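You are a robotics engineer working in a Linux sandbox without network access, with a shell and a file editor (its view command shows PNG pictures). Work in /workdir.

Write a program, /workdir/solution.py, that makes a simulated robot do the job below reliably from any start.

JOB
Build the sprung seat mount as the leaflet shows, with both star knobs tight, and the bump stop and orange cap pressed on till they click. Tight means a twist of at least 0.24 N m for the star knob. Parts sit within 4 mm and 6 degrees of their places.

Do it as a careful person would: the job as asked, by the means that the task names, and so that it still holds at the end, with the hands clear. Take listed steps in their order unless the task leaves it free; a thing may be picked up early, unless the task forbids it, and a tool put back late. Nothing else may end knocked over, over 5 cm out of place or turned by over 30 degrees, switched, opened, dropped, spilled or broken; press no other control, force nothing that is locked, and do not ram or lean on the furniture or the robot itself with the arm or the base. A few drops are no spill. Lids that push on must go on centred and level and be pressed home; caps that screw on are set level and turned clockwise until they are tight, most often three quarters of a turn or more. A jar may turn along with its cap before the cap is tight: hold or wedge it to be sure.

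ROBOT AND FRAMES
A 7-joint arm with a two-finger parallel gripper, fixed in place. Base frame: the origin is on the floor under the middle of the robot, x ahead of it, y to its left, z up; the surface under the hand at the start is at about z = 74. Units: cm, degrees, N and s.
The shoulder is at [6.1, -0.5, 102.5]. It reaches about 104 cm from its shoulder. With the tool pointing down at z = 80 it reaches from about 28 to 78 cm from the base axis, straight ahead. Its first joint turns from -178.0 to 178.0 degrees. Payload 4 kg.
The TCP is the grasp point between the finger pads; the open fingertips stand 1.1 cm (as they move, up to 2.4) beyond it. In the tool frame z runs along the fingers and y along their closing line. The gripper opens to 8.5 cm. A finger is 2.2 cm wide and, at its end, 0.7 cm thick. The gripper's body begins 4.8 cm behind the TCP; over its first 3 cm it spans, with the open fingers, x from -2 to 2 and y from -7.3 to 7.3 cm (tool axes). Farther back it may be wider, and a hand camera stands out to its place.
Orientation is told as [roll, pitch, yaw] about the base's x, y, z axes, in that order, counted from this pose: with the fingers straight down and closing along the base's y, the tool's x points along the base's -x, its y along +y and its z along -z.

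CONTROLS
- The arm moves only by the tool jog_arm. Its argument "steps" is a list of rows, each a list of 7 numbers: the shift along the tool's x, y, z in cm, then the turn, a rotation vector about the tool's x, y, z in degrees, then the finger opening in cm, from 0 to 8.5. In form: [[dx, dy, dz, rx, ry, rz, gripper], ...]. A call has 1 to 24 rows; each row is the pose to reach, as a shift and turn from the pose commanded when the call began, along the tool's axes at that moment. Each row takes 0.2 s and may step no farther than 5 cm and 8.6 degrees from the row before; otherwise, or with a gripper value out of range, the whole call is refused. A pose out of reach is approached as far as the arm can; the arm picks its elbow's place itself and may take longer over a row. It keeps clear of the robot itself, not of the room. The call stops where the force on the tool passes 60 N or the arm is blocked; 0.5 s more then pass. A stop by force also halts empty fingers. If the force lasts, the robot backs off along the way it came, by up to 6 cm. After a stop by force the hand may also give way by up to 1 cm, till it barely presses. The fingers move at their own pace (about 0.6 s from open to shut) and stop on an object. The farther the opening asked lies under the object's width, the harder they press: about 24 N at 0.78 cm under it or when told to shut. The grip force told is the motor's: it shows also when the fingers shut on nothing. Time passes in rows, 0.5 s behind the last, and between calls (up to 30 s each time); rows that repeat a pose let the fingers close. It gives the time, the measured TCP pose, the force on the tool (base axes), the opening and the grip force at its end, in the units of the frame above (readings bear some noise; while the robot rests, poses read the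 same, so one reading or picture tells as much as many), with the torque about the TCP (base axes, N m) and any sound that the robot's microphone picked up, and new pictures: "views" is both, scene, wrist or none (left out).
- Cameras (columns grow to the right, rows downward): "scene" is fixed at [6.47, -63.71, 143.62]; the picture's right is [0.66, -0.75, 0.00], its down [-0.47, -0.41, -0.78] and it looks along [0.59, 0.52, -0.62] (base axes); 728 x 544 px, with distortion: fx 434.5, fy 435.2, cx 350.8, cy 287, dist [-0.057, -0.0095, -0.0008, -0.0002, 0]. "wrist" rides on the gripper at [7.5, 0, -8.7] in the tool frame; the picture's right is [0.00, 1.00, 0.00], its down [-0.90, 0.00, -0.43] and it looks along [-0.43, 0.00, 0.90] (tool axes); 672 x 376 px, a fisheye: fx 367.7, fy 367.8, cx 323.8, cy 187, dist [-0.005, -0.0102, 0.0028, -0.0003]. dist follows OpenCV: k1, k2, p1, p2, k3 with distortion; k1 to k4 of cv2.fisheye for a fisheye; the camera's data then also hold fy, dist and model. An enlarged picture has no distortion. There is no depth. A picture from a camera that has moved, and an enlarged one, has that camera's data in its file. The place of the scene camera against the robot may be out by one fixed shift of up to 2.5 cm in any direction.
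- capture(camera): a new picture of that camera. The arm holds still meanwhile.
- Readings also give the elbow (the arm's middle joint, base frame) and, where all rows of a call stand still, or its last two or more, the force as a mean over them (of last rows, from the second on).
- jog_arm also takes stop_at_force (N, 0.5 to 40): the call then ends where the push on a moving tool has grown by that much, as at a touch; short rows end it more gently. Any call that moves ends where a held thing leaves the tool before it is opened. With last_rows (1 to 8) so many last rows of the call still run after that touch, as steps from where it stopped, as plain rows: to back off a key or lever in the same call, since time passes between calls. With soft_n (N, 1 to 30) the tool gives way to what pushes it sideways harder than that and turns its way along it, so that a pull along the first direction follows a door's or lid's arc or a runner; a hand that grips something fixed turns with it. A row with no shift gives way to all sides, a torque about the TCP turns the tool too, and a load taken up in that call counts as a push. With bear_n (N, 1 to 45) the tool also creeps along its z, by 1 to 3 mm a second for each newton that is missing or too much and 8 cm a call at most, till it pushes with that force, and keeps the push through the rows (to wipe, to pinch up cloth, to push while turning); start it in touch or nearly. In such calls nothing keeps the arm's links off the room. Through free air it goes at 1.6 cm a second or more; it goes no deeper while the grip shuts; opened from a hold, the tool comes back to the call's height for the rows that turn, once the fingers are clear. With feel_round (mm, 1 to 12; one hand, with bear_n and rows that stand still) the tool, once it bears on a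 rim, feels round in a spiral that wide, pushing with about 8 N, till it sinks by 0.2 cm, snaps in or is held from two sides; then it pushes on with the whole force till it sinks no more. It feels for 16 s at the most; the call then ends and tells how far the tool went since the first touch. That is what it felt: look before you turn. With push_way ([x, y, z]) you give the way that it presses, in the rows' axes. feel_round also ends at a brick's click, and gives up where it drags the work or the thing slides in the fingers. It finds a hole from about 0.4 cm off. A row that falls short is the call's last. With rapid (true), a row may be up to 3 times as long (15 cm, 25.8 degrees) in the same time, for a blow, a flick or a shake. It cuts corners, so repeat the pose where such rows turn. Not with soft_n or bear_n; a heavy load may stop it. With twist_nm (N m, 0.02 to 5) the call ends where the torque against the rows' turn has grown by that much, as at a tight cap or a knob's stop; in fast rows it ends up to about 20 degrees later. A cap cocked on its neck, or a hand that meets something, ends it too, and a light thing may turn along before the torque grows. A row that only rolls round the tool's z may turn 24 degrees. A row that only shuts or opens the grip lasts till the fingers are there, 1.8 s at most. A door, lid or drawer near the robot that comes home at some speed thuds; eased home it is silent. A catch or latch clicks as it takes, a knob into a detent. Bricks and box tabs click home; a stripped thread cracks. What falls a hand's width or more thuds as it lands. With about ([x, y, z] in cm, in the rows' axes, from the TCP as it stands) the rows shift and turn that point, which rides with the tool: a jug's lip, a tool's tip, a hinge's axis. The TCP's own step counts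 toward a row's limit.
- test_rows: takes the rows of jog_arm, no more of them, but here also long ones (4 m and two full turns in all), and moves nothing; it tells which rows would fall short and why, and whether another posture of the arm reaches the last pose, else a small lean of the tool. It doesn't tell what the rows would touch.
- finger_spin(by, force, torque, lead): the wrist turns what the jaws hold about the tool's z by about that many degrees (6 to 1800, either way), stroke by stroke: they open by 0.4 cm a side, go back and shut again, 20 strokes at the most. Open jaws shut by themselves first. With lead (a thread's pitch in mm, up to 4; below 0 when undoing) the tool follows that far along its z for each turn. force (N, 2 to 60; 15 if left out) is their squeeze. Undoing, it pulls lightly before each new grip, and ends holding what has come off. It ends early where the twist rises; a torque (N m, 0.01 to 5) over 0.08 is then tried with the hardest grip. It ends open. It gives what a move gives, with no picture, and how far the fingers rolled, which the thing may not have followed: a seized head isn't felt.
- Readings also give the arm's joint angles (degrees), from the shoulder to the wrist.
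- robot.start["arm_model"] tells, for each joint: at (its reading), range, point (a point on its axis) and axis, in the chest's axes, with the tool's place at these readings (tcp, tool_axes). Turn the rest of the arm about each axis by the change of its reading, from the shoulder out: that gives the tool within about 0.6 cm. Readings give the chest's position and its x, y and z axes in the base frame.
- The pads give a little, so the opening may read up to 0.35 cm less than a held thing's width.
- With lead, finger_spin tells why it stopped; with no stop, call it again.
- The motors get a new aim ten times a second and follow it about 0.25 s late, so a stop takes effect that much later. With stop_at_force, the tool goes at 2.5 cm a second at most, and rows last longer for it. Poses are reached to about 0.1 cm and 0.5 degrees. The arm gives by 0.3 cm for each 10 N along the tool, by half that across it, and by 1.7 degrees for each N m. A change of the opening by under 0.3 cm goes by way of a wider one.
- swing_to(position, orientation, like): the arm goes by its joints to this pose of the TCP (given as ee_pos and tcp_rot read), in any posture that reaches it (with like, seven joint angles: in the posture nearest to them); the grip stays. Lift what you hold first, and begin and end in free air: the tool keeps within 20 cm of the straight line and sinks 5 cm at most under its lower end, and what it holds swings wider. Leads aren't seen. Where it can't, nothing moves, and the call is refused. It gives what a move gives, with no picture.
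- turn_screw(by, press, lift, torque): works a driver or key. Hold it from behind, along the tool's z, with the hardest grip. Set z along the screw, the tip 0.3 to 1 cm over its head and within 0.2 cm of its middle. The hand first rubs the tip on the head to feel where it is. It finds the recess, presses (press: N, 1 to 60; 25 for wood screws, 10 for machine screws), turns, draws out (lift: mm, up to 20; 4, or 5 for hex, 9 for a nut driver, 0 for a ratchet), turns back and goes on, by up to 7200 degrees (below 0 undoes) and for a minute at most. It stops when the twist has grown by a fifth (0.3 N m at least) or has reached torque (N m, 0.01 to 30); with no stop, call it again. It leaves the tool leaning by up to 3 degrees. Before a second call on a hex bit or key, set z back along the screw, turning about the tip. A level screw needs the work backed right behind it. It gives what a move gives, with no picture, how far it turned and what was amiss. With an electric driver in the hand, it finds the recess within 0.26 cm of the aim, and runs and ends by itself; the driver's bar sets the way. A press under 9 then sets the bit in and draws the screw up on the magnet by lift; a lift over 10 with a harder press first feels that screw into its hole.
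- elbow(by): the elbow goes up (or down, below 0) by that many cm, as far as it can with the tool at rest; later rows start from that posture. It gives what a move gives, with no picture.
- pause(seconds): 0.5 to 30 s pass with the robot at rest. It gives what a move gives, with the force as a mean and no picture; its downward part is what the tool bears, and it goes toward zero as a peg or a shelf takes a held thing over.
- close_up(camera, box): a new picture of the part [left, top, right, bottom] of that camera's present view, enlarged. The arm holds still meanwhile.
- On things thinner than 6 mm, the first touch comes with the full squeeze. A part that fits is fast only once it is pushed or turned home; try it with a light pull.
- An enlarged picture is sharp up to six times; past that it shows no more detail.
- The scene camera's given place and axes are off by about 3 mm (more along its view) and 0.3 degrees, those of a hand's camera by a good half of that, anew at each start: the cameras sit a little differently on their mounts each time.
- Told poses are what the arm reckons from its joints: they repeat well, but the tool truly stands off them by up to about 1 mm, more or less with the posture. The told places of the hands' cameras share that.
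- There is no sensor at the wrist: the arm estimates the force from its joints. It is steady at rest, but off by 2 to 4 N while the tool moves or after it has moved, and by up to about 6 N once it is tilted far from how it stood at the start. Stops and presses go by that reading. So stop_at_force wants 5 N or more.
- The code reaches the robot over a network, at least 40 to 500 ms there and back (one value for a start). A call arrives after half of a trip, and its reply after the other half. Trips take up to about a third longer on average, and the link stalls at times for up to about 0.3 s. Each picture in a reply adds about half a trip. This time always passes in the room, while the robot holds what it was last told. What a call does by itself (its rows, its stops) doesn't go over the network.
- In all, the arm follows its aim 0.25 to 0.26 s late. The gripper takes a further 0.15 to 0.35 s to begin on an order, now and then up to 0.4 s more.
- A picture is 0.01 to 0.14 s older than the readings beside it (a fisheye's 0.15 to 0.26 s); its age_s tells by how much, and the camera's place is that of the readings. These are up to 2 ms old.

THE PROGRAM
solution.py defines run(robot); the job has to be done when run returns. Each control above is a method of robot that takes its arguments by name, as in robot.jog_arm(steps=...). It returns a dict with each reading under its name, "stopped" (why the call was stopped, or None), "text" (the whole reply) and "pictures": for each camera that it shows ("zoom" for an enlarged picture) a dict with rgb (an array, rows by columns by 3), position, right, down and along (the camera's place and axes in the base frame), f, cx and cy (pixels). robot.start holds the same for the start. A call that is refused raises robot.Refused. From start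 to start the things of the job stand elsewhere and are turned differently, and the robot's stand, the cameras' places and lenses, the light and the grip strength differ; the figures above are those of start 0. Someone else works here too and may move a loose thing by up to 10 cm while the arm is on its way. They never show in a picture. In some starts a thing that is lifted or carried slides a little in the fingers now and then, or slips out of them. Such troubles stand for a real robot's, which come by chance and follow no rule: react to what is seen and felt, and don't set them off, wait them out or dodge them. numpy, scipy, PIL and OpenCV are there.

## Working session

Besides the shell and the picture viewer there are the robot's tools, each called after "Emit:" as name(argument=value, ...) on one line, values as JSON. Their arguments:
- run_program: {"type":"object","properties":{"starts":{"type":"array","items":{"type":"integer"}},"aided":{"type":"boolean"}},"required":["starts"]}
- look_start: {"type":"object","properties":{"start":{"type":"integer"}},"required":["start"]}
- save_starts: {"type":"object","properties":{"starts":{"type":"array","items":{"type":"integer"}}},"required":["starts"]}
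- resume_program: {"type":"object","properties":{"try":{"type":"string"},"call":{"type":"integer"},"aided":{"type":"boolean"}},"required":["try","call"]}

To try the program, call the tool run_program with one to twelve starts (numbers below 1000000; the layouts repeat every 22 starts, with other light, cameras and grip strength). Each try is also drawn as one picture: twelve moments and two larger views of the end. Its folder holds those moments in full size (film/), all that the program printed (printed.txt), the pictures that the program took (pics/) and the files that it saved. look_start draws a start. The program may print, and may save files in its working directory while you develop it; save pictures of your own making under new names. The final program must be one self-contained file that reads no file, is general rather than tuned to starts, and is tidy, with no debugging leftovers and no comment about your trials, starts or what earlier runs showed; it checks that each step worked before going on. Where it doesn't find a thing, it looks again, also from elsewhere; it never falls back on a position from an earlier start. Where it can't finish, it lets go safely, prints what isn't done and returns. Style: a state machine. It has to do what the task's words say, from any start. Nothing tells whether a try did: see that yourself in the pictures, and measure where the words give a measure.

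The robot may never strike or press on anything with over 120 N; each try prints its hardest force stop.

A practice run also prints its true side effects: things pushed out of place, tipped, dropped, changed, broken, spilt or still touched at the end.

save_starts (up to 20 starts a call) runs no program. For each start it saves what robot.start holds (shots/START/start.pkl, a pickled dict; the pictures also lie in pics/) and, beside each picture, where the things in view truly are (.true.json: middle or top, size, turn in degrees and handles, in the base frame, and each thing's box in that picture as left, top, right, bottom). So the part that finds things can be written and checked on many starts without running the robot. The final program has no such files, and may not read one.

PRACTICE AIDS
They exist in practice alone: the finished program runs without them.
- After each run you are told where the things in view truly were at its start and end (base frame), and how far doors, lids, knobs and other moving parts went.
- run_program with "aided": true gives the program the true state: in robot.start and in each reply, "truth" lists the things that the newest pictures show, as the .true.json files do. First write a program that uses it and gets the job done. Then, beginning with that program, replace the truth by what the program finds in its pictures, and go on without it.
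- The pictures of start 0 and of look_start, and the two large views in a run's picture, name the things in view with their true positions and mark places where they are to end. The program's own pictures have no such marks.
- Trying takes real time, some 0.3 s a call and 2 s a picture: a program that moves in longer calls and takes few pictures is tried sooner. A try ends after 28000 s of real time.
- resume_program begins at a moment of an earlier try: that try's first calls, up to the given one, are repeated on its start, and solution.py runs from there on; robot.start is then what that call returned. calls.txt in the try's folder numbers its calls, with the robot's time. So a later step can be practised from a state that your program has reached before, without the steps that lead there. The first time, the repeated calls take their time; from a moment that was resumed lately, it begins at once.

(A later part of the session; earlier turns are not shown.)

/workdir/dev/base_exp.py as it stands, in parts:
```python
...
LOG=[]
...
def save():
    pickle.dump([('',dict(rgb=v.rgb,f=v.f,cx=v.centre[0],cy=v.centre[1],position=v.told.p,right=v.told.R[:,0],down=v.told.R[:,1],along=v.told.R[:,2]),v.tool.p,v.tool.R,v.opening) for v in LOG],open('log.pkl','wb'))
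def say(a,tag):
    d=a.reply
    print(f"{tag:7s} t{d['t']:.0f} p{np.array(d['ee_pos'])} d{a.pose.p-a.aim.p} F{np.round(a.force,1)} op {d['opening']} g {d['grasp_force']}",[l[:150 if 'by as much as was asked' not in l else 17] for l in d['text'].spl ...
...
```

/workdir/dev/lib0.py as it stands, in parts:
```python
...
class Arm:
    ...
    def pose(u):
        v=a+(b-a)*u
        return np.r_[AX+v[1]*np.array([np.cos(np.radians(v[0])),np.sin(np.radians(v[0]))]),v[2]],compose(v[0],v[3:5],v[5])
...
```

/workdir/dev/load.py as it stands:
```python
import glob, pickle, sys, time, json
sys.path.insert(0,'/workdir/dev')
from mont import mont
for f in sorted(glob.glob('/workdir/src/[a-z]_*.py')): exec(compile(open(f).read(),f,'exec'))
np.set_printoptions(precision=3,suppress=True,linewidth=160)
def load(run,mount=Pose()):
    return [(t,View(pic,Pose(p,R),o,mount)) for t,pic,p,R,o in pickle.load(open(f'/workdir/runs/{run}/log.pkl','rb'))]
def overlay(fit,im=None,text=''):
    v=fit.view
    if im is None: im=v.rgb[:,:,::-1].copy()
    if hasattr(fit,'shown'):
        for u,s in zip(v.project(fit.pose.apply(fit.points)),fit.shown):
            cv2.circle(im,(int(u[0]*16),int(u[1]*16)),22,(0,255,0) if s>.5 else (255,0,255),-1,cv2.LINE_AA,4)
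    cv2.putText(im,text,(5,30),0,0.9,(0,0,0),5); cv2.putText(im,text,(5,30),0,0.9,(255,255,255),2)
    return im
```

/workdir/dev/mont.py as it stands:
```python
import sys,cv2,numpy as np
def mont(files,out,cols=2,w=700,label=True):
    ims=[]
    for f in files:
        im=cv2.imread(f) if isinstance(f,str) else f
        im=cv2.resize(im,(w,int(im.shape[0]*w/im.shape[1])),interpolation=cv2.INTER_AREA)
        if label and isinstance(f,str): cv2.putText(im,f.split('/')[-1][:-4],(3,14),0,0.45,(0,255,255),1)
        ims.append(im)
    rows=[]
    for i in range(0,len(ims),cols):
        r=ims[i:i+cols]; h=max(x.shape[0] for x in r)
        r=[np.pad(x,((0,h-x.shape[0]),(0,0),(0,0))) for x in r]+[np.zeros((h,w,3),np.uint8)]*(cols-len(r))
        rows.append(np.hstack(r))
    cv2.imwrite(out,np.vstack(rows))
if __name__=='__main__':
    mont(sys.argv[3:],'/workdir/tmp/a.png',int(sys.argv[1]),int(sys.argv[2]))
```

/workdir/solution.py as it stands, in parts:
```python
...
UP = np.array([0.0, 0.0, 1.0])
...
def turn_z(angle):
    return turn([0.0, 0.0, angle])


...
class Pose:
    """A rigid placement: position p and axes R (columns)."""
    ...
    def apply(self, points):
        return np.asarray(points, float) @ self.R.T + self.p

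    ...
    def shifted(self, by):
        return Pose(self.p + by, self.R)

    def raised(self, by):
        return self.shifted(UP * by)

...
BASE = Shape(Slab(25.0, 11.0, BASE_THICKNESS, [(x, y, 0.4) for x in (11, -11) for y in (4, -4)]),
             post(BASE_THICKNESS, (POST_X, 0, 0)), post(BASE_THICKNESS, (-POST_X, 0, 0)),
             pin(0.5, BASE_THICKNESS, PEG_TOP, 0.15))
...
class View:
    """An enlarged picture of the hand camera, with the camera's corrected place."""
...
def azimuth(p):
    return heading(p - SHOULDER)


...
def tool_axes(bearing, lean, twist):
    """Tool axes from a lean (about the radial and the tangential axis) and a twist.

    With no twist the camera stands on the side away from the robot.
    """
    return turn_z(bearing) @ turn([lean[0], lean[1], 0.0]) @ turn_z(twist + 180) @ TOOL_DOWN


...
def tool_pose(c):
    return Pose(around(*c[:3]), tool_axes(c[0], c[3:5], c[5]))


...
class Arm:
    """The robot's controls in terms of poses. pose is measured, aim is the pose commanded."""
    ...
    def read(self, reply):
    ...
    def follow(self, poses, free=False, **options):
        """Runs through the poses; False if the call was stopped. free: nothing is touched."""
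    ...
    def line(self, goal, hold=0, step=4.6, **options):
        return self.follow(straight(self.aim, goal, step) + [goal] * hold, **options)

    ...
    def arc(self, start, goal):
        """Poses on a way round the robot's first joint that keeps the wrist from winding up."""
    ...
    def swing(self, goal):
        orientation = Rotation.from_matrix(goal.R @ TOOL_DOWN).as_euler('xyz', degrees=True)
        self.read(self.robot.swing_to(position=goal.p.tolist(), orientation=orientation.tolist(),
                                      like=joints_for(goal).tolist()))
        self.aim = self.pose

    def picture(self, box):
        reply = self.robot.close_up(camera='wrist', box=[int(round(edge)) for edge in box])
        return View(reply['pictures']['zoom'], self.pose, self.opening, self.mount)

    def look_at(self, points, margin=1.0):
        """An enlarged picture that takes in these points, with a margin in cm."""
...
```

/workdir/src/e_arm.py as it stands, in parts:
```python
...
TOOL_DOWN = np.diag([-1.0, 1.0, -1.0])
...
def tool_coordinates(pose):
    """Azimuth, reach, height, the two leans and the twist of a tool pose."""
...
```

Emit:
resume_program(try="014_start0", call=221)

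```text
start 0: the program ran to its end; ended at 597 s after 24 calls; force stops 0; side effects: sm knob1 is still touched; picture: runs/015_start0/film.png
truly, at the start (base frame, cm): mount base middle [49.2, -4.4, 80.1], turned 88.0 degrees; spring seat middle [39.1, 20.9, 75.3], turned -47.0 degrees; coil spring middle [65.3, 12.8, 77.5], turned 106.0 degrees; guide bush middle [53.2, 15.7, 75.3], turned -72.0 degrees; rebound buffer middle [36.1, -24.0, 75.1], turned 29.0 degrees; spring seat middle [32.9, 30.7, 75.3], turned 76.0 degrees; coil spring middle [52.8, 26.2, 77.9], turned 88.0 degrees; guide bush middle [56.5, 43.6, 74.9], turned -40.0 degrees; rebound buffer middle [67.3, -26.0, 74.7], turned 176.0 degrees; bridge plate middle [31.1, 0.1, 77.8], turned 91.0 degrees; bearing race middle [49.1, -44.1, 74.8], turned -155.0 degrees; ball cage middle [28.1, -18.0, 74.4], turned -173.0 degrees; seat flange middle [53.8, -32.5, 75.4], turned 170.0 degrees; star knob middle [42.0, -29.9, 75.8], turned -133.0 degrees; star knob middle [42.1, -52.6, 75.4], turned 138.0 degrees; bump stop middle [62.2, 3.2, 76.0], turned 147.0 degrees
truly, at the end (base frame, cm): mount base middle [49.3, -4.4, 80.1], turned 88.0 degrees; spring seat middle [49.5, 3.6, 75.7], turned -75.0 degrees; coil spring middle [49.6, 3.6, 79.1], turned -178.0 degrees; rebound buffer middle [49.4, 3.6, 84.6], turned 156.0 degrees; spring seat middle [49.1, -12.4, 75.7], turned 26.0 degrees; coil spring middle [49.2, -12.3, 79.1], turned -34.0 degrees; guide bush middle [49.1, -12.3, 82.5], turned -173.0 degrees; rebound buffer middle [49.1, -12.4, 84.7], turned 96.0 degrees; bridge plate middle [49.2, -4.4, 86.0], turned 89.0 degrees; bearing race middle [49.1, -44.1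, 74.8], turned -155.0 degrees; ball cage middle [28.1, -18.0, 74.4], turned -173.0 degrees; seat flange middle [53.8, -32.5, 75.4], turned 170.0 degrees; star knob middle [49.5, 3.6, 86.7], turned -72.0 degrees; star knob middle [49.2, -12.6, 87.6], turned -32.0 degrees; bump stop middle [49.3, -4.4, 76.8], turned 39.0 degrees; pivot cap middle [52.0, -23.8, 75.2], turned 18.0 degrees
start   t566 p[ 49.04 -12.47  89.39] d[0. 0. 0.] F[-1.7  0.7  0.8] op 3.35 g 18.9 ['stopped in row 1:']
[ 13.4  33.7  45.2 100.1 -27.5  58.4 -49.6]
pull -1.6 0.41
roll    t571 p[ 49.09 -12.49  89.41] d[ 0.05 -0.02  0.  ] F[-0.6  0.5  5.1] op 3.35 g 24.1 
-74.8 [0.0, -0.2, 58.2]
pull -5.3 0.15
roll    t576 p[ 49.06 -12.58  89.37] d[ 0.02 -0.11  0.  ] F[ 1.  -0.2  4.6] op 3.35 g 23.7 
-100.1 [0.0, -0.1, 28.3]
pull -4.0 0.19
roll    t582 p[ 49.11 -12.56  89.39] d[ 0.07 -0.09  0.  ] F[-0.3 -0.4  6.2] op 3.35 g 23.3 
-126.0 [0.2, 0.3, -2.0]
pull -7.0 0.18
roll    t587 p[ 49.08 -12.53  89.37] d[ 0.04 -0.06  0.  ] F[-0.9 -0.4  4.7] op 3.35 g 24.2 
-151.6 [0.0, 0.0, -31.8]
pull -4.4 0.18
roll    t592 p[ 49.06 -12.53  89.38] d[ 0.02 -0.06  0.  ] F[-2.   1.4  5. ] op 3.35 g 24.0 
-176.6 [0.0, 0.1, -61.8]
pull -6.8 0.18
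```

```bash
cd /workdir && cat > dev/exp8.py <<'EOF'
def pull(a):
    z=a.aim; p0=a.pose.p[2]
    a.follow([z.raised(.5),z.raised(1)]+[z.raised(1)]*2); print('pull',round(a.force[2],1),round(a.pose.p[2]-p0,2)); a.follow([z]*2)
def roll(a,deg,**k):
    n=int(np.ceil(abs(deg)/20)); s=a.aim
    rows=[[0,0,0,0,0,deg*(i+1)/n,a.grip] for i in range(n)]
    a.read(a.robot.jog_arm(steps=rows,**k)); a.aim=Pose(s.p,s.R@turn_z(deg))
    if 'bear_n' in k: a.aim=Pose([*s.p[:2],a.pose.p[2]],a.aim.R)
    say(a,'roll'); print(a.joints[6],a.reply['tcp_rot'])
def run(robot):
    a=Arm(robot); a.grip=2.5
    a.line(a.aim.raised(1)); roll(a,-220); a.aim=Pose([49.05,-12.42,a.aim.p[2]],a.aim.R); a.follow([a.aim]*2,free=True)
    a.line(Pose([49.05,-12.42,90.2],a.aim.R),hold=1)
    a.line(a.aim.raised(-2),stop_at_force=8); say(a,'touch')
    for d in (20,40,60,90,90):
        roll(a,d,bear_n=6); pull(a)
    a.look_at(a.pose.apply([[0,0,0],[0,0,5]]),2)
    save()
EOF
cat src/*.py dev/base_exp.py dev/exp8.py > solution.py
```

```text
(no output)
```

Emit:
resume_program(try="014_start0", call=221)

```text
start 0: the program ran to its end; ended at 601 s after 21 calls; force stops 0; side effects: sm knob1 is still touched; picture: runs/016_start0/film.png
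truly, at the start (base frame, cm): mount base middle [49.2, -4.4, 80.1], turned 88.0 degrees; spring seat middle [39.1, 20.9, 75.3], turned -47.0 degrees; coil spring middle [65.3, 12.8, 77.5], turned 106.0 degrees; guide bush middle [53.2, 15.7, 75.3], turned -72.0 degrees; rebound buffer middle [36.1, -24.0, 75.1], turned 29.0 degrees; spring seat middle [32.9, 30.7, 75.3], turned 76.0 degrees; coil spring middle [52.8, 26.2, 77.9], turned 88.0 degrees; guide bush middle [56.5, 43.6, 74.9], turned -40.0 degrees; rebound buffer middle [67.3, -26.0, 74.7], turned 176.0 degrees; bridge plate middle [31.1, 0.1, 77.8], turned 91.0 degrees; bearing race middle [49.1, -44.1, 74.8], turned -155.0 degrees; ball cage middle [28.1, -18.0, 74.4], turned -173.0 degrees; seat flange middle [53.8, -32.5, 75.4], turned 170.0 degrees; star knob middle [42.0, -29.9, 75.8], turned -133.0 degrees; star knob middle [42.1, -52.6, 75.4], turned 138.0 degrees; bump stop middle [62.2, 3.2, 76.0], turned 147.0 degrees
truly, at the end (base frame, cm): mount base middle [49.5, -4.3, 80.1], turned 89.0 degrees; spring seat middle [49.6, 3.7, 75.7], turned -74.0 degrees; coil spring middle [49.7, 3.6, 79.1], turned -177.0 degrees; rebound buffer middle [49.5, 3.6, 84.6], turned 157.0 degrees; spring seat middle [49.4, -12.3, 75.7], turned 27.0 degrees; coil spring middle [49.5, -12.2, 79.1], turned -33.0 degrees; guide bush middle [49.4, -12.3, 82.5], turned -172.0 degrees; rebound buffer middle [49.4, -12.3, 84.7], turned 97.0 degrees; bridge plate middle [49.4, -4.3, 86.0], turned 89.0 degrees; bearing race middle [49.1, -44.1, 74.8], turned -155.0 degrees; ball cage middle [28.1, -18.0, 74.4], turned -173.0 degrees; seat flange middle [53.8, -32.5, 75.4], turned 170.0 degrees; star knob middle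 [49.6, 3.7, 86.7], turned -71.0 degrees; star knob middle [49.3, -12.3, 87.4], turned 38.0 degrees; bump stop middle [49.5, -4.3, 76.8], turned 40.0 degrees; pivot cap middle [52.0, -23.8, 75.2], turned 18.0 degrees
roll    t571 p[ 49.07 -12.45  90.35] d[ 0.03  0.02 -0.04] F[-1.4  0.4  0.7] op 3.35 g 23.6 
96.9 [0.2, 0.4, -52.1]
touch   t575 p[ 49.09 -12.48  89.38] d[ 0.04 -0.06  0.  ] F[-0.7  0.7  3.4] op 3.35 g 24.2 ['stopped in row 1:']
roll    t576 p[ 49.06 -12.46  89.38] d[ 0.01 -0.04  0.  ] F[-0.5  1.1  4.1] op 3.35 g 23.6 
79.2 [0.1, 0.3, -72.1]
pull -0.9 0.77
roll    t581 p[ 49.08 -12.23  89.27] d[0.03 0.19 0.  ] F[0.8 2.  1.5] op 3.35 g 23.6 
45.9 [-0.2, 0.4, -111.9]
pull -18.7 0.0
roll    t586 p[ 49.   -12.48  89.24] d[-0.05 -0.06  0.  ] F[-5.2  1.4  7.1] op 3.35 g 23.6 
-2.6 [-0.2, 0.1, -171.9]
pull -15.0 0.02
roll    t592 p[ 49.01 -12.7   89.19] d[-0.04 -0.28  0.  ] F[-8.1 -5.4  3.7] op 3.35 g 23.5 
-76.0 [0.1, 0.0, 97.9]
pull -14.0 0.02
roll    t598 p[ 49.02 -12.41  89.17] d[-0.03  0.01  0.  ] F[-10.9  -1.5   6.8] op 3.35 g 23.7 
-150.7 [0.1, 0.0, 8.4]
pull -14.4 0.0
```

```bash
cd /workdir && cat > tmp/v1.py <<'EOF'
exec(open('/workdir/dev/load.py').read())
V=[v for t,v in load(sys.argv[1]) if t=='survey']
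mont([v.rgb[:,:,::-1] for v in V],'tmp/a.png',3,450)
EOF
python tmp/v1.py 007_start8
```

```text
(no output)
```

View /workdir/tmp/a.png

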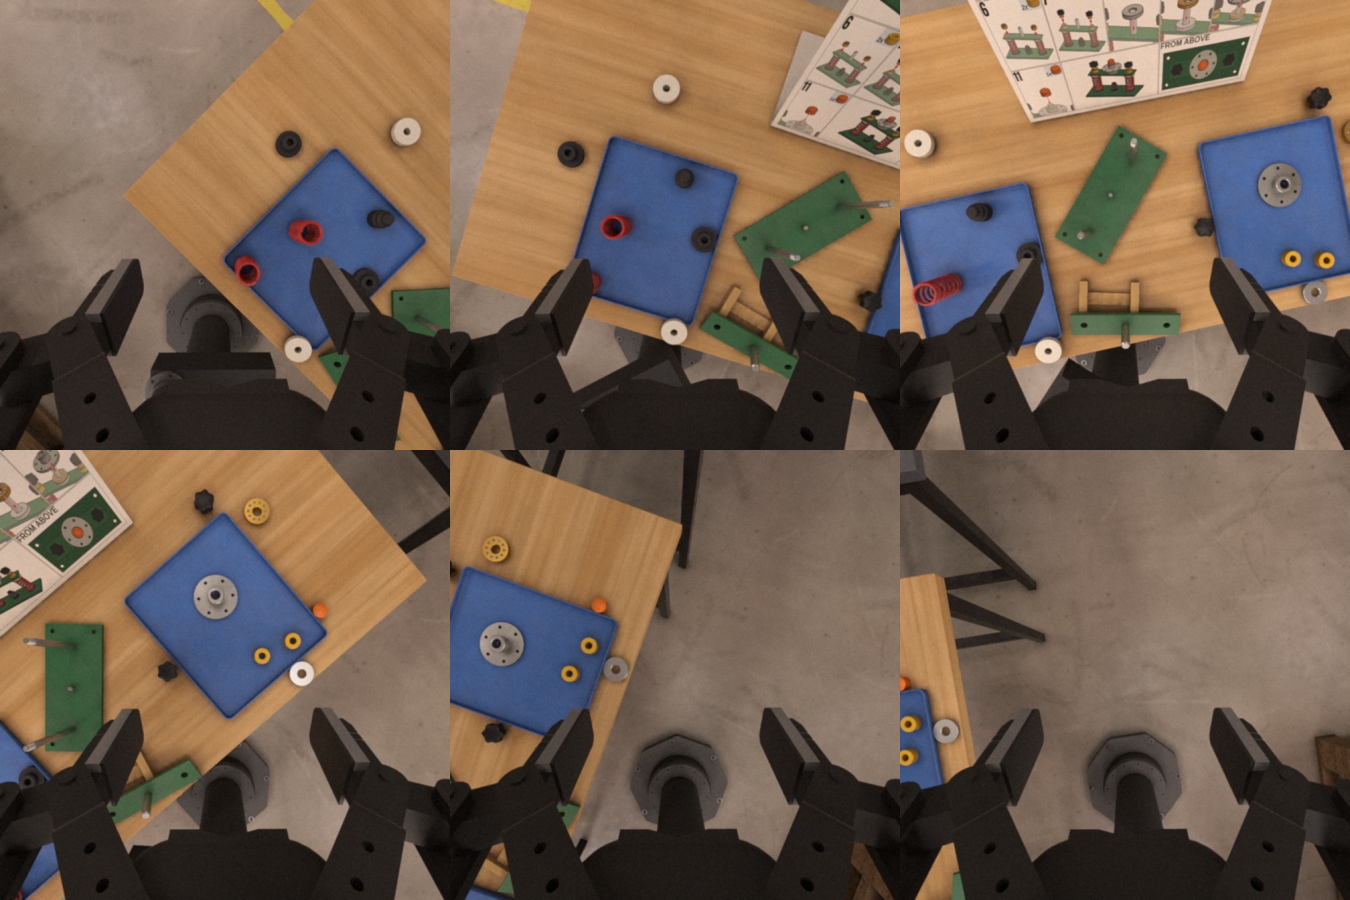

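```bash
cd /workdir && cat > dev/exp9.py <<'EOF'
TRUTH={}
_cu=None
def run(robot):
    a=Arm(robot)
    def note(r):
        for t in r.get('truth',[]): TRUTH[t['name'],tuple(t['centre'])]=t
    note(robot.start)
    def pic(box):
        r=robot.close_up(camera='wrist',box=[int(round(x)) for x in box]); note(r)
        v=View(r['pictures']['zoom'],a.pose,a.opening,a.mount); LOG.append(v); return v
    a.picture=pic
    a.line(Pose([*a.pose.p[:2],max(110,a.pose.p[2])],a.pose.R),free=True)
    B=[90,62,33,4,-25,-54]
    if azimuth(a.pose.p)<18: B=B[::-1]
    a.swing(tool_pose([min(B,key=lambda b:abs(b-azimuth(a.pose.p))),49,111,0,-24,0]))
    for b in B:
        g=tool_pose([b,49,111,0,-24,0])
        a.follow(a.arc(a.aim,g)+[g],free=True)
        a.picture([74,0,574,376])
    b=[t for t in TRUTH.values() if t['name']=='mount base'][0]
    base=Pose([*b['centre'][:2],74],turn_z(b['yaw']))
    for tw in (-115,0,115):
        g=Pose(base.p+UP*27,tool_axes(azimuth(base.p),(0,0),tw)); g=g.shifted(g.R[:,0]*4)
        a.follow(a.arc(a.aim,g)+[g],free=True); a.look_at(base.apply(BASE.points),2)
    save(); pickle.dump(list(TRUTH.values()),open('truth.pkl','wb'))
EOF
cat src/*.py dev/base_exp.py dev/exp9.py > solution.py
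```

```text
(no output)
```

Emit:
run_program(starts=[1], aided=true)

```text
start 1: the program ran to its end; ended at 39 s after 20 calls; force stops 0; side effects: none; picture: runs/017_start1/film.png
truly, at the start (base frame, cm): mount base middle [52.0, 34.6, 80.1], turned 0.0 degrees; spring seat middle [23.9, 40.3, 75.3], turned 133.0 degrees; coil spring middle [25.5, 65.2, 77.9], turned 35.0 degrees; guide bush middle [17.7, 56.7, 75.3], turned 180.0 degrees; rebound buffer middle [51.1, 6.5, 75.1], turned 137.0 degrees; spring seat middle [5.6, 49.9, 75.3], turned -29.0 degrees; coil spring middle [30.5, 37.1, 77.5], turned -131.0 degrees; guide bush middle [10.5, 36.5, 74.9], turned 88.0 degrees; rebound buffer middle [73.4, -13.4, 74.7], turned -81.0 degrees; bridge plate middle [27.7, 18.3, 77.4], turned 142.0 degrees; bearing race middle [43.9, 12.7, 74.4], turned 117.0 degrees; ball cage middle [61.5, 7.2, 74.8], turned -86.0 degrees; seat flange middle [71.3, 20.4, 75.4], turned -178.0 degrees; star knob middle [57.9, -3.7, 75.5], turned 161.0 degrees; star knob middle [73.1, 5.0, 75.8], turned 46.0 degrees; bump stop middle [27.3, 46.4, 76.4], turned -169.0 degrees
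truly, at the end (base frame, cm): mount base middle [52.0, 34.6, 80.1], turned 0.0 degrees; spring seat middle [23.9, 40.3, 75.3], turned 133.0 degrees; coil spring middle [25.5, 65.2, 77.9], turned 35.0 degrees; guide bush middle [17.7, 56.7, 75.3], turned 180.0 degrees; rebound buffer middle [51.1, 6.5, 75.1], turned 137.0 degrees; spring seat middle [5.6, 49.9, 75.3], turned -29.0 degrees; coil spring middle [30.5, 37.1, 77.5], turned -131.0 degrees; guide bush middle [10.5, 36.5, 74.9], turned 88.0 degrees; rebound buffer middle [73.4, -13.4, 74.7], turned -81.0 degrees; bridge plate middle [27.7, 18.3, 77.4], turned 142.0 degrees; bearing race middle [43.9, 12.7, 74.4], turned 117.0 degrees; ball cage middle [61.5, 7.2, 74.8], turned -86.0 degrees; seat flange middle [71.3, 20.4, 75.4], turned -178.0 degrees; star knob middle [57.9, -3.7, 75.5], turned 161.0 degrees; star knob middle [73.1, 5.0, 75.8], turned 46.0 degrees; bump stop middle [27.3, 46.4, 76.4], turned -169.0 degrees
```

Emit:
run_program(starts=[2,3,5,7,10,12,14,17,19], aided=true)

```text
start 2: the program ran to its end; ended at 37 s after 20 calls; force stops 0; side effects: none; picture: runs/018_start2/film.png
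truly, at the start (base frame, cm): mount base middle [48.3, 31.3, 80.1], turned 133.0 degrees; spring seat middle [11.2, 47.0, 75.3], turned 60.0 degrees; coil spring middle [26.1, 62.3, 77.9], turned -34.0 degrees; guide bush middle [39.8, 65.3, 74.9], turned -161.0 degrees; rebound buffer middle [79.1, -3.7, 74.7], turned -62.0 degrees; spring seat middle [19.1, 37.1, 75.3], turned 68.0 degrees; coil spring middle [47.0, 46.7, 77.5], turned 59.0 degrees; guide bush middle [24.3, 53.6, 75.3], turned -124.0 degrees; rebound buffer middle [83.6, 10.5, 75.1], turned -176.0 degrees; bridge plate middle [34.9, 28.1, 78.0], turned 138.0 degrees; bearing race middle [43.5, 1.4, 74.4], turned -109.0 degrees; ball cage middle [62.8, 2.0, 74.8], turned 3.0 degrees; seat flange middle [69.8, 12.3, 75.4], turned -137.0 degrees; star knob middle [58.5, 8.6, 75.8], turned 111.0 degrees; star knob middle [88.0, -1.1, 75.4], turned 115.0 degrees; bump stop middle [34.3, 51.8, 76.4], turned 114.0 degrees
truly, at the end (base frame, cm): mount base middle [48.3, 31.3, 80.1], turned 133.0 degrees; spring seat middle [11.2, 47.0, 75.3], turned 60.0 degrees; coil spring middle [26.1, 62.3, 77.9], turned -34.0 degrees; guide bush middle [39.8, 65.3, 74.9], turned -161.0 degrees; rebound buffer middle [79.1, -3.7, 74.7], turned -62.0 degrees; spring seat middle [19.1, 37.1, 75.3], turned 68.0 degrees; coil spring middle [47.0, 46.7, 77.5], turned 59.0 degrees; guide bush middle [24.3, 53.6, 75.3], turned -124.0 degrees; rebound buffer middle [83.6, 10.5, 75.1], turned -176.0 degrees; bridge plate middle [34.9, 28.1, 78.0], turned 138.0 degrees; bearing race middle [43.5, 1.4, 74.4], turned -109.0 degrees; ball cage middle [62.8, 2.0, 74.8], turned 3.0 degrees; seat flange middle [69.8,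 12.3, 75.4], turned -137.0 degrees; star knob middle [58.5, 8.6, 75.8], turned 111.0 degrees; star knob middle [88.0, -1.1, 75.4], turned 115.0 degrees; bump stop middle [34.3, 51.8, 76.4], turned 114.0 degrees

start 3: the program ran to its end; ended at 39 s after 20 calls; force stops 0; side effects: none; picture: runs/018_start3/film.png
truly, at the start (base frame, cm): mount base middle [56.0, 24.8, 80.1], turned -39.0 degrees; spring seat middle [56.6, 42.4, 74.9], turned 138.0 degrees; coil spring middle [40.8, 46.2, 77.9], turned 89.0 degrees; guide bush middle [36.4, 38.6, 75.3], turned -147.0 degrees; rebound buffer middle [82.7, -2.3, 75.1], turned 70.0 degrees; spring seat middle [27.4, 42.8, 75.3], turned -177.0 degrees; coil spring middle [31.8, 22.0, 77.5], turned 125.0 degrees; guide bush middle [37.6, 59.7, 75.3], turned -99.0 degrees; rebound buffer middle [88.8, -8.0, 74.7], turned -53.0 degrees; bridge plate middle [44.7, 19.7, 78.0], turned 138.0 degrees; bearing race middle [54.7, 9.4, 74.4], turned 1.0 degrees; ball cage middle [74.1, -1.5, 74.8], turned -94.0 degrees; seat flange middle [77.4, 15.6, 75.4], turned -161.0 degrees; star knob middle [68.9, 7.0, 75.8], turned -64.0 degrees; star knob middle [78.3, -7.4, 75.8], turned 102.0 degrees; bump stop middle [64.9, 39.5, 76.0], turned -131.0 degrees
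truly, at the end (base frame, cm): mount base middle [56.0, 24.8, 80.1], turned -39.0 degrees; spring seat middle [56.6, 42.4, 74.9], turned 138.0 degrees; coil spring middle [40.8, 46.2, 77.9], turned 89.0 degrees; guide bush middle [36.4, 38.6, 75.3], turned -147.0 degrees; rebound buffer middle [82.7, -2.3, 75.1], turned 70.0 degrees; spring seat middle [27.4, 42.8, 75.3], turned -177.0 degrees; coil spring middle [31.8, 22.0, 77.5], turned 125.0 degrees; guide bush middle [37.6, 59.7, 75.3], turned -99.0 degrees; rebound buffer middle [88.8, -8.0, 74.7], turned -53.0 degrees; bridge plate middle [44.7, 19.7, 78.0], turned 138.0 degrees; bearing race middle [54.7, 9.4, 74.4], turned 1.0 degrees; ball cage middle [74.1, -1.5, 74.8], turned -94.0 degrees; seat flange middle [77.4, 15.6, 75.4], turned -161.0 degrees; star knob middle [68.9, 7.0, 75.8], turned -64.0 degrees; star knob middle [78.3, -7.4, 75.8], turned 102.0 degrees; bump stop middle [64.9, 39.5, 76.0], turned -131.0 degrees

start 5: the program ran to its end; ended at 36 s after 21 calls; force stops 0; side effects: none; picture: runs/018_start5/film.png
truly, at the start (base frame, cm): mount base middle [49.8, -2.4, 80.1], turned -91.0 degrees; spring seat middle [54.3, 42.7, 75.3], turned 100.0 degrees; coil spring middle [63.1, 6.6, 77.5], turned -163.0 degrees; guide bush middle [46.2, 43.9, 75.3], turned 177.0 degrees; rebound buffer middle [51.0, -33.6, 75.1], turned 10.0 degrees; spring seat middle [28.4, 28.7, 74.9], turned 81.0 degrees; coil spring middle [34.9, 41.4, 77.9], turned 74.0 degrees; guide bush middle [61.3, 19.3, 75.1], turned 153.0 degrees; rebound buffer middle [41.0, -23.7, 75.1], turned 71.0 degrees; bridge plate middle [32.0, -8.2, 78.0], turned -67.0 degrees; bearing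 race middle [60.7, -11.5, 74.4], turned -157.0 degrees; ball cage middle [58.3, -39.1, 74.8], turned 21.0 degrees; seat flange middle [53.5, -24.5, 75.4], turned -90.0 degrees; star knob middle [49.5, -40.7, 75.8], turned -156.0 degrees; star knob middle [46.3, -52.6, 75.4], turned -10.0 degrees; bump stop middle [39.2, 12.5, 76.0], turned 170.0 degrees
truly, at the end (base frame, cm): mount base middle [49.8, -2.4, 80.1], turned -91.0 degrees; spring seat middle [54.3, 42.7, 75.3], turned 100.0 degrees; coil spring middle [63.1, 6.6, 77.5], turned -163.0 degrees; guide bush middle [46.2, 43.9, 75.3], turned 177.0 degrees; rebound buffer middle [51.0, -33.6, 75.1], turned 10.0 degrees; spring seat middle [28.4, 28.7, 74.9], turned 81.0 degrees; coil spring middle [34.9, 41.4, 77.9], turned 74.0 degrees; guide bush middle [61.3, 19.3, 75.1], turned 153.0 degrees; rebound buffer middle [41.0, -23.7, 75.1], turned 71.0 degrees; bridge plate middle [32.0, -8.2, 78.0], turned -67.0 degrees; bearing race middle [60.7, -11.5, 74.4], turned -157.0 degrees; ball cage middle [58.3, -39.1, 74.8], turned 21.0 degrees; seat flange middle [53.5, -24.5, 75.4], turned -90.0 degrees; star knob middle [49.5, -40.7, 75.8], turned -156.0 degrees; star knob middle [46.3, -52.6, 75.4], turned -10.0 degrees; bump stop middle [39.2, 12.5, 76.0], turned 170.0 degrees

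start 7: the program ran to its end; ended at 39 s after 20 calls; force stops 0; side effects: none; picture: runs/018_start7/film.png
truly, at the start (base frame, cm): mount base middle [57.2, 33.9, 80.1], turned -42.0 degrees; spring seat middle [31.2, 39.3, 75.3], turned -42.0 degrees; coil spring middle [59.9, 69.9, 77.5], turned 91.0 degrees; guide bush middle [36.4, 58.7, 75.3], turned 25.0 degrees; rebound buffer middle [95.2, 4.8, 74.7], turned -162.0 degrees; spring seat middle [33.7, 49.5, 75.3], turned 0.0 degrees; coil spring middle [14.9, 58.6, 77.5], turned -31.0 degrees; guide bush middle [48.2, 53.9, 75.3], turned -70.0 degrees; rebound buffer middle [68.2, 37.2, 74.7], turned -105.0 degrees; bridge plate middle [44.2, 23.5, 78.0], turned -43.0 degrees; bearing race middle [64.9, 15.4, 74.8], turned -46.0 degrees; ball cage middle [68.2, 2.1, 74.8], turned 37.0 degrees; seat flange middle [81.0, 18.9, 75.4], turned 92.0 degrees; star knob middle [55.5, 14.2, 75.4], turned 54.0 degrees; star knob middle [62.9, -2.7, 75.4], turned 26.0 degrees; bump stop middle [61.3, 43.7, 76.0], turned -34.0 degrees
truly, at the end (base frame, cm): mount base middle [57.2, 33.9, 80.1], turned -42.0 degrees; spring seat middle [31.2, 39.3, 75.3], turned -42.0 degrees; coil spring middle [59.9, 69.9, 77.5], turned 91.0 degrees; guide bush middle [36.4, 58.7, 75.3], turned 25.0 degrees; rebound buffer middle [95.2, 4.8, 74.7], turned -162.0 degrees; spring seat middle [33.7, 49.5, 75.3], turned 0.0 degrees; coil spring middle [14.9, 58.6, 77.5], turned -31.0 degrees; guide bush middle [48.2, 53.9, 75.3], turned -70.0 degrees; rebound buffer middle [68.2, 37.2, 74.7], turned -105.0 degrees; bridge plate middle [44.2, 23.5, 78.0], turned -43.0 degrees; bearing race middle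 [64.9, 15.4, 74.8], turned -46.0 degrees; ball cage middle [68.2, 2.1, 74.8], turned 37.0 degrees; seat flange middle [81.0, 18.9, 75.4], turned 92.0 degrees; star knob middle [55.5, 14.2, 75.4], turned 54.0 degrees; star knob middle [62.9, -2.7, 75.4], turned 26.0 degrees; bump stop middle [61.3, 43.7, 76.0], turned -34.0 degrees

start 10: the program crashed; ended at 1 s after 2 calls; force stops 0; side effects: none; picture: runs/018_start10/film.png
truly, at the start (base frame, cm): mount base middle [47.2, 45.2, 80.1], turned 96.0 degrees; spring seat middle [19.5, 36.3, 74.9], turned 151.0 degrees; coil spring middle [1.0, 70.4, 77.5], turned 93.0 degrees; guide bush middle [9.2, 45.2, 75.1], turned -27.0 degrees; rebound buffer middle [65.5, 10.8, 75.1], turned 114.0 degrees; spring seat middle [9.3, 58.1, 75.3], turned -19.0 degrees; coil spring middle [36.3, 75.0, 77.5], turned -86.0 degrees; guide bush middle [19.8, 75.2, 75.3], turned -63.0 degrees; rebound buffer middle [41.0, 26.8, 74.7], turned 13.0 degrees; bridge plate middle [29.2, 39.5, 78.0], turned 132.0 degrees; bearing race middle [50.8, 13.8, 74.8], turned -1.0 degrees; ball cage middle [70.3, 22.9, 74.8], turned -119.0 degrees; seat flange middle [62.2, 27.6, 75.4], turned -45.0 degrees; star knob middle [77.6, 20.5, 75.8], turned -50.0 degrees; star knob middle [73.8, 8.3, 75.4], turned 152.0 degrees; bump stop middle [25.4, 62.9, 76.4], turned 116.0 degrees
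truly, at the end (base frame, cm): mount base middle [47.2, 45.2, 80.1], turned 96.0 degrees; spring seat middle [19.5, 36.3, 74.9], turned 151.0 degrees; coil spring middle [1.0, 70.4, 77.5], turned 93.0 degrees; guide bush middle [9.2, 45.2, 75.1], turned -27.0 degrees; rebound buffer middle [65.5, 10.8, 75.1], turned 114.0 degrees; spring seat middle [9.3, 58.1, 75.3], turned -19.0 degrees; coil spring middle [36.3, 75.0, 77.5], turned -86.0 degrees; guide bush middle [19.8, 75.2, 75.3], turned -63.0 degrees; rebound buffer middle [41.0, 26.8, 74.7], turned 13.0 degrees; bridge plate middle [29.2, 39.5, 78.0], turned 132.0 degrees; bearing race middle [50.8, 13.8, 74.8], turned -1.0 degrees; ball cage middle [70.3, 22.9, 74.8], turned -119.0 degrees; seat flange middle [62.2, 27.6, 75.4], turned -45.0 degrees; star knob middle [77.6, 20.5, 75.8], turned -50.0 degrees; star knob middle [73.8, 8.3, 75.4], turned 152.0 degrees; bump stop middle [25.4, 62.9, 76.4], turned 116.0 degrees
STOP stopped in row 1: the arm was blocked (arm near the robot's body); the commanded pose is now the measured one
Traceback (most recent call last):
  File "solution.py", line 756, in run
    a.swing(tool_pose([min(B,key=lambda b:abs(b-azimuth(a.pose.p))),49,111,0,-24,0]))
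    ~~~~~~~^^^^^^^^^^^^^^^^^^^^^^^^^^^^^^^^^^^^^^^^^^^^^^^^^^^^^^^^^^^^^^^^^^^^^^^^^^
  File "solution.py", line 669, in swing
    self.read(self.robot.swing_to(position=goal.p.tolist(), orientation=orientation.tolist(),
              ~~~~~~~~~~~~~~~~~~~^^^^^^^^^^^^^^^^^^^^^^^^^^^^^^^^^^^^^^^^^^^^^^^^^^^^^^^^^^^^
Refused: it found no way there; nothing moved

start 12: the program ran to its end; ended at 36 s after 20 calls; force stops 0; side effects: none; picture: runs/018_start12/film.png
truly, at the start (base frame, cm): mount base middle [44.8, 28.8, 80.1], turned -51.0 degrees; spring seat middle [21.6, 49.2, 75.3], turned -129.0 degrees; coil spring middle [8.4, 50.5, 77.9], turned -95.0 degrees; guide bush middle [35.6, 62.7, 74.9], turned 139.0 degrees; rebound buffer middle [80.0, -1.5, 74.7], turned -57.0 degrees; spring seat middle [48.3, 43.2, 74.9], turned 24.0 degrees; coil spring middle [12.1, 41.2, 77.9], turned -43.0 degrees; guide bush middle [9.3, 63.3, 75.1], turned -170.0 degrees; rebound buffer middle [69.5, -1.6, 75.1], turned -177.0 degrees; bridge plate middle [40.5, 11.1, 78.0], turned 142.0 degrees; bearing race middle [58.6, 39.0, 74.4], turned 140.0 degrees; ball cage middle [61.2, 9.1, 74.8], turned -11.0 degrees; seat flange middle [70.4, 12.5, 75.4], turned -137.0 degrees; star knob middle [60.5, -13.5, 75.4], turned -19.0 degrees; star knob middle [86.9, 10.9, 75.4], turned -68.0 degrees; bump stop middle [19.3, 65.9, 76.4], turned 97.0 degrees
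truly, at the end (base frame, cm): mount base middle [44.8, 28.8, 80.1], turned -51.0 degrees; spring seat middle [21.6, 49.2, 75.3], turned -129.0 degrees; coil spring middle [8.4, 50.5, 77.9], turned -95.0 degrees; guide bush middle [35.6, 62.7, 74.9], turned 139.0 degrees; rebound buffer middle [80.0, -1.5, 74.7], turned -57.0 degrees; spring seat middle [48.3, 43.2, 74.9], turned 24.0 degrees; coil spring middle [12.1, 41.2, 77.9], turned -43.0 degrees; guide bush middle [9.3, 63.3, 75.1], turned -170.0 degrees; rebound buffer middle [69.5, -1.6, 75.1], turned -177.0 degrees; bridge plate middle [40.5, 11.1, 78.0], turned 142.0 degrees; bearing race middle [58.6, 39.0, 74.4], turned 140.0 degrees; ball cage middle [61.2, 9.1, 74.8], turned -11.0 degrees; seat flange middle [70.4, 12.5, 75.4], turned -137.0 degrees; star knob middle [60.5, -13.5, 75.4], turned -19.0 degrees; star knob middle [86.9, 10.9, 75.4], turned -68.0 degrees; bump stop middle [19.3, 65.9, 76.4], turned 97.0 degrees

start 14: the program crashed; ended at 1 s after 2 calls; force stops 0; side effects: none; picture: runs/018_start14/film.png
truly, at the start (base frame, cm): mount base middle [43.5, 35.7, 80.1], turned -43.0 degrees; spring seat middle [20.8, 53.5, 75.3], turned 144.0 degrees; coil spring middle [13.1, 57.3, 77.9], turned 48.0 degrees; guide bush middle [27.2, 35.8, 74.9], turned 15.0 degrees; rebound buffer middle [59.6, 36.5, 74.7], turned -41.0 degrees; spring seat middle [6.1, 50.9, 75.3], turned 105.0 degrees; coil spring middle [22.4, 29.4, 77.5], turned -29.0 degrees; guide bush middle [9.4, 68.5, 74.9], turned 16.0 degrees; rebound buffer middle [63.5, 1.1, 75.1], turned 58.0 degrees; bridge plate middle [37.6, 23.0, 78.0], turned -37.0 degrees; bearing race middle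 [73.7, 25.5, 74.4], turned 26.0 degrees; ball cage middle [36.0, 14.0, 74.4], turned -143.0 degrees; seat flange middle [56.9, 19.1, 75.4], turned 138.0 degrees; star knob middle [44.9, 0.0, 75.4], turned 2.0 degrees; star knob middle [62.2, -10.2, 75.4], turned 90.0 degrees; bump stop middle [45.0, 50.9, 76.0], turned -102.0 degrees
truly, at the end (base frame, cm): mount base middle [43.5, 35.7, 80.1], turned -43.0 degrees; spring seat middle [20.8, 53.5, 75.3], turned 144.0 degrees; coil spring middle [13.1, 57.3, 77.9], turned 48.0 degrees; guide bush middle [27.2, 35.8, 74.9], turned 15.0 degrees; rebound buffer middle [59.6, 36.5, 74.7], turned -41.0 degrees; spring seat middle [6.1, 50.9, 75.3], turned 105.0 degrees; coil spring middle [22.4, 29.4, 77.5], turned -29.0 degrees; guide bush middle [9.4, 68.5, 74.9], turned 16.0 degrees; rebound buffer middle [63.5, 1.1, 75.1], turned 58.0 degrees; bridge plate middle [37.6, 23.0, 78.0], turned -37.0 degrees; bearing race middle [73.7, 25.5, 74.4], turned 26.0 degrees; ball cage middle [36.0, 14.0, 74.4], turned -143.0 degrees; seat flange middle [56.9, 19.1, 75.4], turned 138.0 degrees; star knob middle [44.9, 0.0, 75.4], turned 2.0 degrees; star knob middle [62.2, -10.2, 75.4], turned 90.0 degrees; bump stop middle [45.0, 50.9, 76.0], turned -102.0 degrees
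Traceback (most recent call last):
  File "solution.py", line 756, in run
    a.swing(tool_pose([min(B,key=lambda b:abs(b-azimuth(a.pose.p))),49,111,0,-24,0]))
    ~~~~~~~^^^^^^^^^^^^^^^^^^^^^^^^^^^^^^^^^^^^^^^^^^^^^^^^^^^^^^^^^^^^^^^^^^^^^^^^^^
  File "solution.py", line 669, in swing
    self.read(self.robot.swing_to(position=goal.p.tolist(), orientation=orientation.tolist(),
              ~~~~~~~~~~~~~~~~~~~^^^^^^^^^^^^^^^^^^^^^^^^^^^^^^^^^^^^^^^^^^^^^^^^^^^^^^^^^^^^
Refused: it found no way there; nothing moved

start 17: the program ran to its end; ended at 40 s after 21 calls; force stops 0; side effects: none; picture: runs/018_start17/film.png
truly, at the start (base frame, cm): mount base middle [52.6, -10.0, 80.1], turned -82.0 degrees; spring seat middle [35.1, 10.2, 75.3], turned -4.0 degrees; coil spring middle [65.0, 13.0, 77.5], turned 94.0 degrees; guide bush middle [50.2, 17.4, 75.3], turned -73.0 degrees; rebound buffer middle [33.0, -22.8, 74.7], turned 94.0 degrees; spring seat middle [32.9, 19.2, 75.3], turned -5.0 degrees; coil spring middle [65.1, -1.6, 77.5], turned 42.0 degrees; guide bush middle [43.2, 10.1, 75.3], turned -76.0 degrees; rebound buffer middle [26.6, -32.8, 74.7], turned 87.0 degrees; bridge plate middle [30.0, -5.1, 77.9], turned 134.0 degrees; bearing race middle [32.8, -59.4, 74.4], turned -15.0 degrees; ball cage middle [39.7, -22.2, 74.4], turned 169.0 degrees; seat flange middle [52.9, -36.8, 75.4], turned -111.0 degrees; star knob middle [27.3, -50.4, 75.4], turned -25.0 degrees; star knob middle [37.6, -50.5, 75.8], turned -166.0 degrees; bump stop middle [52.5, 25.3, 76.4], turned 151.0 degrees
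truly, at the end (base frame, cm): mount base middle [52.6, -10.0, 80.1], turned -82.0 degrees; spring seat middle [35.1, 10.2, 75.3], turned -4.0 degrees; coil spring middle [65.0, 13.0, 77.5], turned 94.0 degrees; guide bush middle [50.2, 17.4, 75.3], turned -73.0 degrees; rebound buffer middle [33.0, -22.8, 74.7], turned 94.0 degrees; spring seat middle [32.9, 19.2, 75.3], turned -5.0 degrees; coil spring middle [65.1, -1.6, 77.5], turned 42.0 degrees; guide bush middle [43.2, 10.1, 75.3], turned -76.0 degrees; rebound buffer middle [26.6, -32.8, 74.7], turned 87.0 degrees; bridge plate middle [30.0, -5.1, 77.9], turned 134.0 degrees; bearing race middle [32.8, -59.4, 74.4], turned -15.0 degrees; ball cage middle [39.7, -22.2, 74.4], turned 169.0 degrees; seat flange middle [52.9, -36.8, 75.4], turned -111.0 degrees; star knob middle [27.3, -50.4, 75.4], turned -25.0 degrees; star knob middle [37.6, -50.5, 75.8], turned -166.0 degrees; bump stop middle [52.5, 25.3, 76.4], turned 151.0 degrees

start 19: the program ran to its end; ended at 44 s after 20 calls; force stops 0; side effects: none; picture: runs/018_start19/film.png
truly, at the start (base frame, cm): mount base middle [53.9, 32.0, 80.1], turned -43.0 degrees; spring seat middle [28.1, 66.7, 75.3], turned 142.0 degrees; coil spring middle [37.5, 32.6, 77.5], turned -139.0 degrees; guide bush middle [33.4, 26.6, 74.9], turned -53.0 degrees; rebound buffer middle [49.2, 7.3, 74.7], turned -151.0 degrees; spring seat middle [17.7, 50.1, 75.3], turned 74.0 degrees; coil spring middle [22.9, 60.6, 77.9], turned -87.0 degrees; guide bush middle [56.7, 48.4, 74.9], turned 170.0 degrees; rebound buffer middle [66.0, -15.3, 74.7], turned 34.0 degrees; bridge plate middle [51.7, 15.9, 78.0], turned -38.0 degrees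; bearing race middle [68.3, -5.3, 74.8], turned 110.0 degrees; ball cage middle [63.7, 1.2, 74.8], turned -134.0 degrees; seat flange middle [72.6, 18.9, 75.4], turned -2.0 degrees; star knob middle [80.4, 3.1, 75.8], turned 56.0 degrees; star knob middle [74.5, 31.5, 75.4], turned 63.0 degrees; bump stop middle [35.4, 47.0, 76.4], turned 137.0 degrees
truly, at the end (base frame, cm): mount base middle [53.9, 32.0, 80.1], turned -43.0 degrees; spring seat middle [28.1, 66.7, 75.3], turned 142.0 degrees; coil spring middle [37.5, 32.6, 77.5], turned -139.0 degrees; guide bush middle [33.4, 26.6, 74.9], turned -53.0 degrees; rebound buffer middle [49.2, 7.3, 74.7], turned -151.0 degrees; spring seat middle [17.7, 50.1, 75.3], turned 74.0 degrees; coil spring middle [22.9, 60.6, 77.9], turned -87.0 degrees; guide bush middle [56.7, 48.4, 74.9], turned 170.0 degrees; rebound buffer middle [66.0, -15.3, 74.7], turned 34.0 degrees; bridge plate middle [51.7, 15.9, 78.0], turned -38.0 degrees; bearing race middle [68.3, -5.3, 74.8], turned 110.0 degrees; ball cage middle [63.7, 1.2, 74.8], turned -134.0 degrees; seat flange middle [72.6, 18.9, 75.4], turned -2.0 degrees; star knob middle [80.4, 3.1, 75.8], turned 56.0 degrees; star knob middle [74.5, 31.5, 75.4], turned 63.0 degrees; bump stop middle [35.4, 47.0, 76.4], turned 137.0 degrees
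```

```bash
cd /workdir && cat > tmp/v2.py <<'EOF'
exec(open('/workdir/dev/load.py').read())
np.set_printoptions(precision=0)
for s in range(20):
    d=pickle.load(open(f'shots/{s}/start.pkl','rb'))
    P=Pose(d['ee_pos'],Rotation.from_euler('xyz',d['tcp_rot'],degrees=True).as_matrix()@TOOL_DOWN)
    print(s,np.round(tool_coordinates(P)).astype(int).tolist(),np.round(d['joint angles']).astype(int).tolist(),np.round(d['elbow']).astype(int).tolist())
print([(j['range']) for j in d['arm_model']['joints']] if 'joints' in d['arm_model'] else d['arm_model'])
EOF
python tmp/v2.py
```

```text
0 [29, 49, 109, 0, 0, 151] [12, 28, -30, 66, 13, 89, 141] [25, 4, 140]
1 [68, 43, 101, 0, 0, 112] [64, 19, -6, 90, 2, 70, 110] [13, 12, 142]
2 [36, 49, 104, 0, 0, 144] [29, 26, -11, 73, 5, 81, 141] [23, 8, 140]
3 [-5, 38, 105, 0, 0, -175] [118, -43, 78, 97, 42, 93, 138] [20, -24, 134]
4 [67, 43, 98, 0, 0, 113] [62, 20, -6, 94, 3, 66, 111] [13, 13, 142]
5 [-37, 49, 107, 0, 0, -143] [-21, 25, 26, 72, -11, 85, -134] [23, -7, 140]
6 [28, 41, 104, 0, 0, 152] [0, 18, -37, 90, 11, 76, 141] [19, -1, 143]
7 [11, 43, 100, 0, 0, 169] [-24, 27, -52, 91, 22, 73, 149] [23, -8, 140]
8 [81, 36, 109, 0, 0, 99] [80, 7, -1, 92, 0, 82, 99] [7, 5, 144]
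9 [94, 46, 104, 0, 0, 86] [93, 21, -1, 82, 0, 77, 86] [6, 15, 142]
10 [85, 37, 109, 0, 0, 95] [85, 8, 0, 91, 0, 82, 95] [7, 5, 144]
11 [73, 43, 108, 0, 0, 107] [72, 16, 0, 81, 0, 82, 107] [10, 11, 143]
12 [12, 40, 106, 0, 0, 168] [-32, 24, -66, 87, 22, 83, 146] [20, -10, 141]
13 [45, 47, 100, 0, 0, 135] [40, 24, -8, 85, 3, 71, 132] [20, 11, 141]
14 [88, 45, 105, 0, 0, 92] [86, 20, -1, 82, 0, 78, 92] [7, 14, 142]
15 [21, 37, 102, 0, 0, 158] [-18, 17, -51, 99, 14, 71, 144] [17, -4, 143]
16 [29, 49, 106, 0, 0, 151] [13, 28, -28, 70, 12, 85, 141] [25, 4, 140]
17 [3, 48, 101, 0, 0, 177] [-27, 35, -53, 79, 28, 79, 154] [27, -12, 137]
18 [4, 41, 104, 0, 0, 176] [-37, 26, -62, 89, 23, 79, 153] [20, -12, 140]
19 [38, 49, 103, 0, 0, 142] [34, 26, -6, 74, 3, 79, 140] [22, 10, 140]
{'at': [34.44, 26.53, -5.9, 74.32, 2.7, 79.33, 139.8], 'range': [[-175.0, 175.0], [-126.0, 126.0], [-175.0, 175.0], [2.0, 145.0], [-175.0, 175.0], [-117.0, 117.0], [-175.0, 175.0]], 'point': [[6.0, 0.0, -12.84], [6.3, -0.44, 0.0], [14.41, 4.35, 18.82], [21.76, 10.15, 37.67], [36.99, 23.86, 33.83], [44.93, 30.59, 31.86], [44.91, 30.59, 15.11]], 'axis': [[0.0, 0.0, 1.0], [-0.5655, 0.8247, 0.0], [-0.3684, -0.2526, -0.8947], [-0.6383, 0.7684, 0.0459], [-0.7503, -0.6344, 0.186], [-0.6457, 0.7636, -0.0004], [0.0004, 0.0009, 1.0]], 'slides': [False, False, False, False, False, False, False], 'tcp': [44.9, 30.58, 0.91], 'tool_axes': [[-1.0, -0.0004, 0.0004], [-0.0004, 1.0, -0.0009], [-0.0004, -0.0009, -1.0]]}
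```

```bash
cd /workdir && python - <<'EOF'
import pickle,numpy as np
for s in (0,1,8,9,10,11,14):
    d=pickle.load(open(f'shots/{s}/start.pkl','rb')); print(s,d['pictures']['scene']['position'],d['chest position'],d['elbow'])
EOF
python dev/mont.py 2 500 shots/10/pics/000_scene.png shots/14/pics/000_scene.png
```

```text
0 [  6.47 -63.71 143.62] [-0.01, -0.01, 102.45] [24.91, 3.5, 139.89]
1 [ 22.3   63.76 127.03] [0.01, 0.01, 102.48] [12.6, 12.2, 142.19]
8 [ 22.23  63.97 142.91] [-0.0, 0.01, 102.48] [7.39, 4.9, 144.19]
9 [  5.56  64.09 142.91] [0.01, -0.0, 102.48] [5.8, 15.3, 141.68]
10 [ 39.94 -62.75 128.09] [-0.0, 0.01, 102.49] [7.01, 5.49, 144.2]
11 [ 39.9   64.29 142.78] [0.01, 0.01, 102.48] [10.12, 11.3, 142.81]
14 [ 39.48  64.37 142.82] [-0.01, -0.02, 102.46] [7.4, 14.21, 142.11]
```

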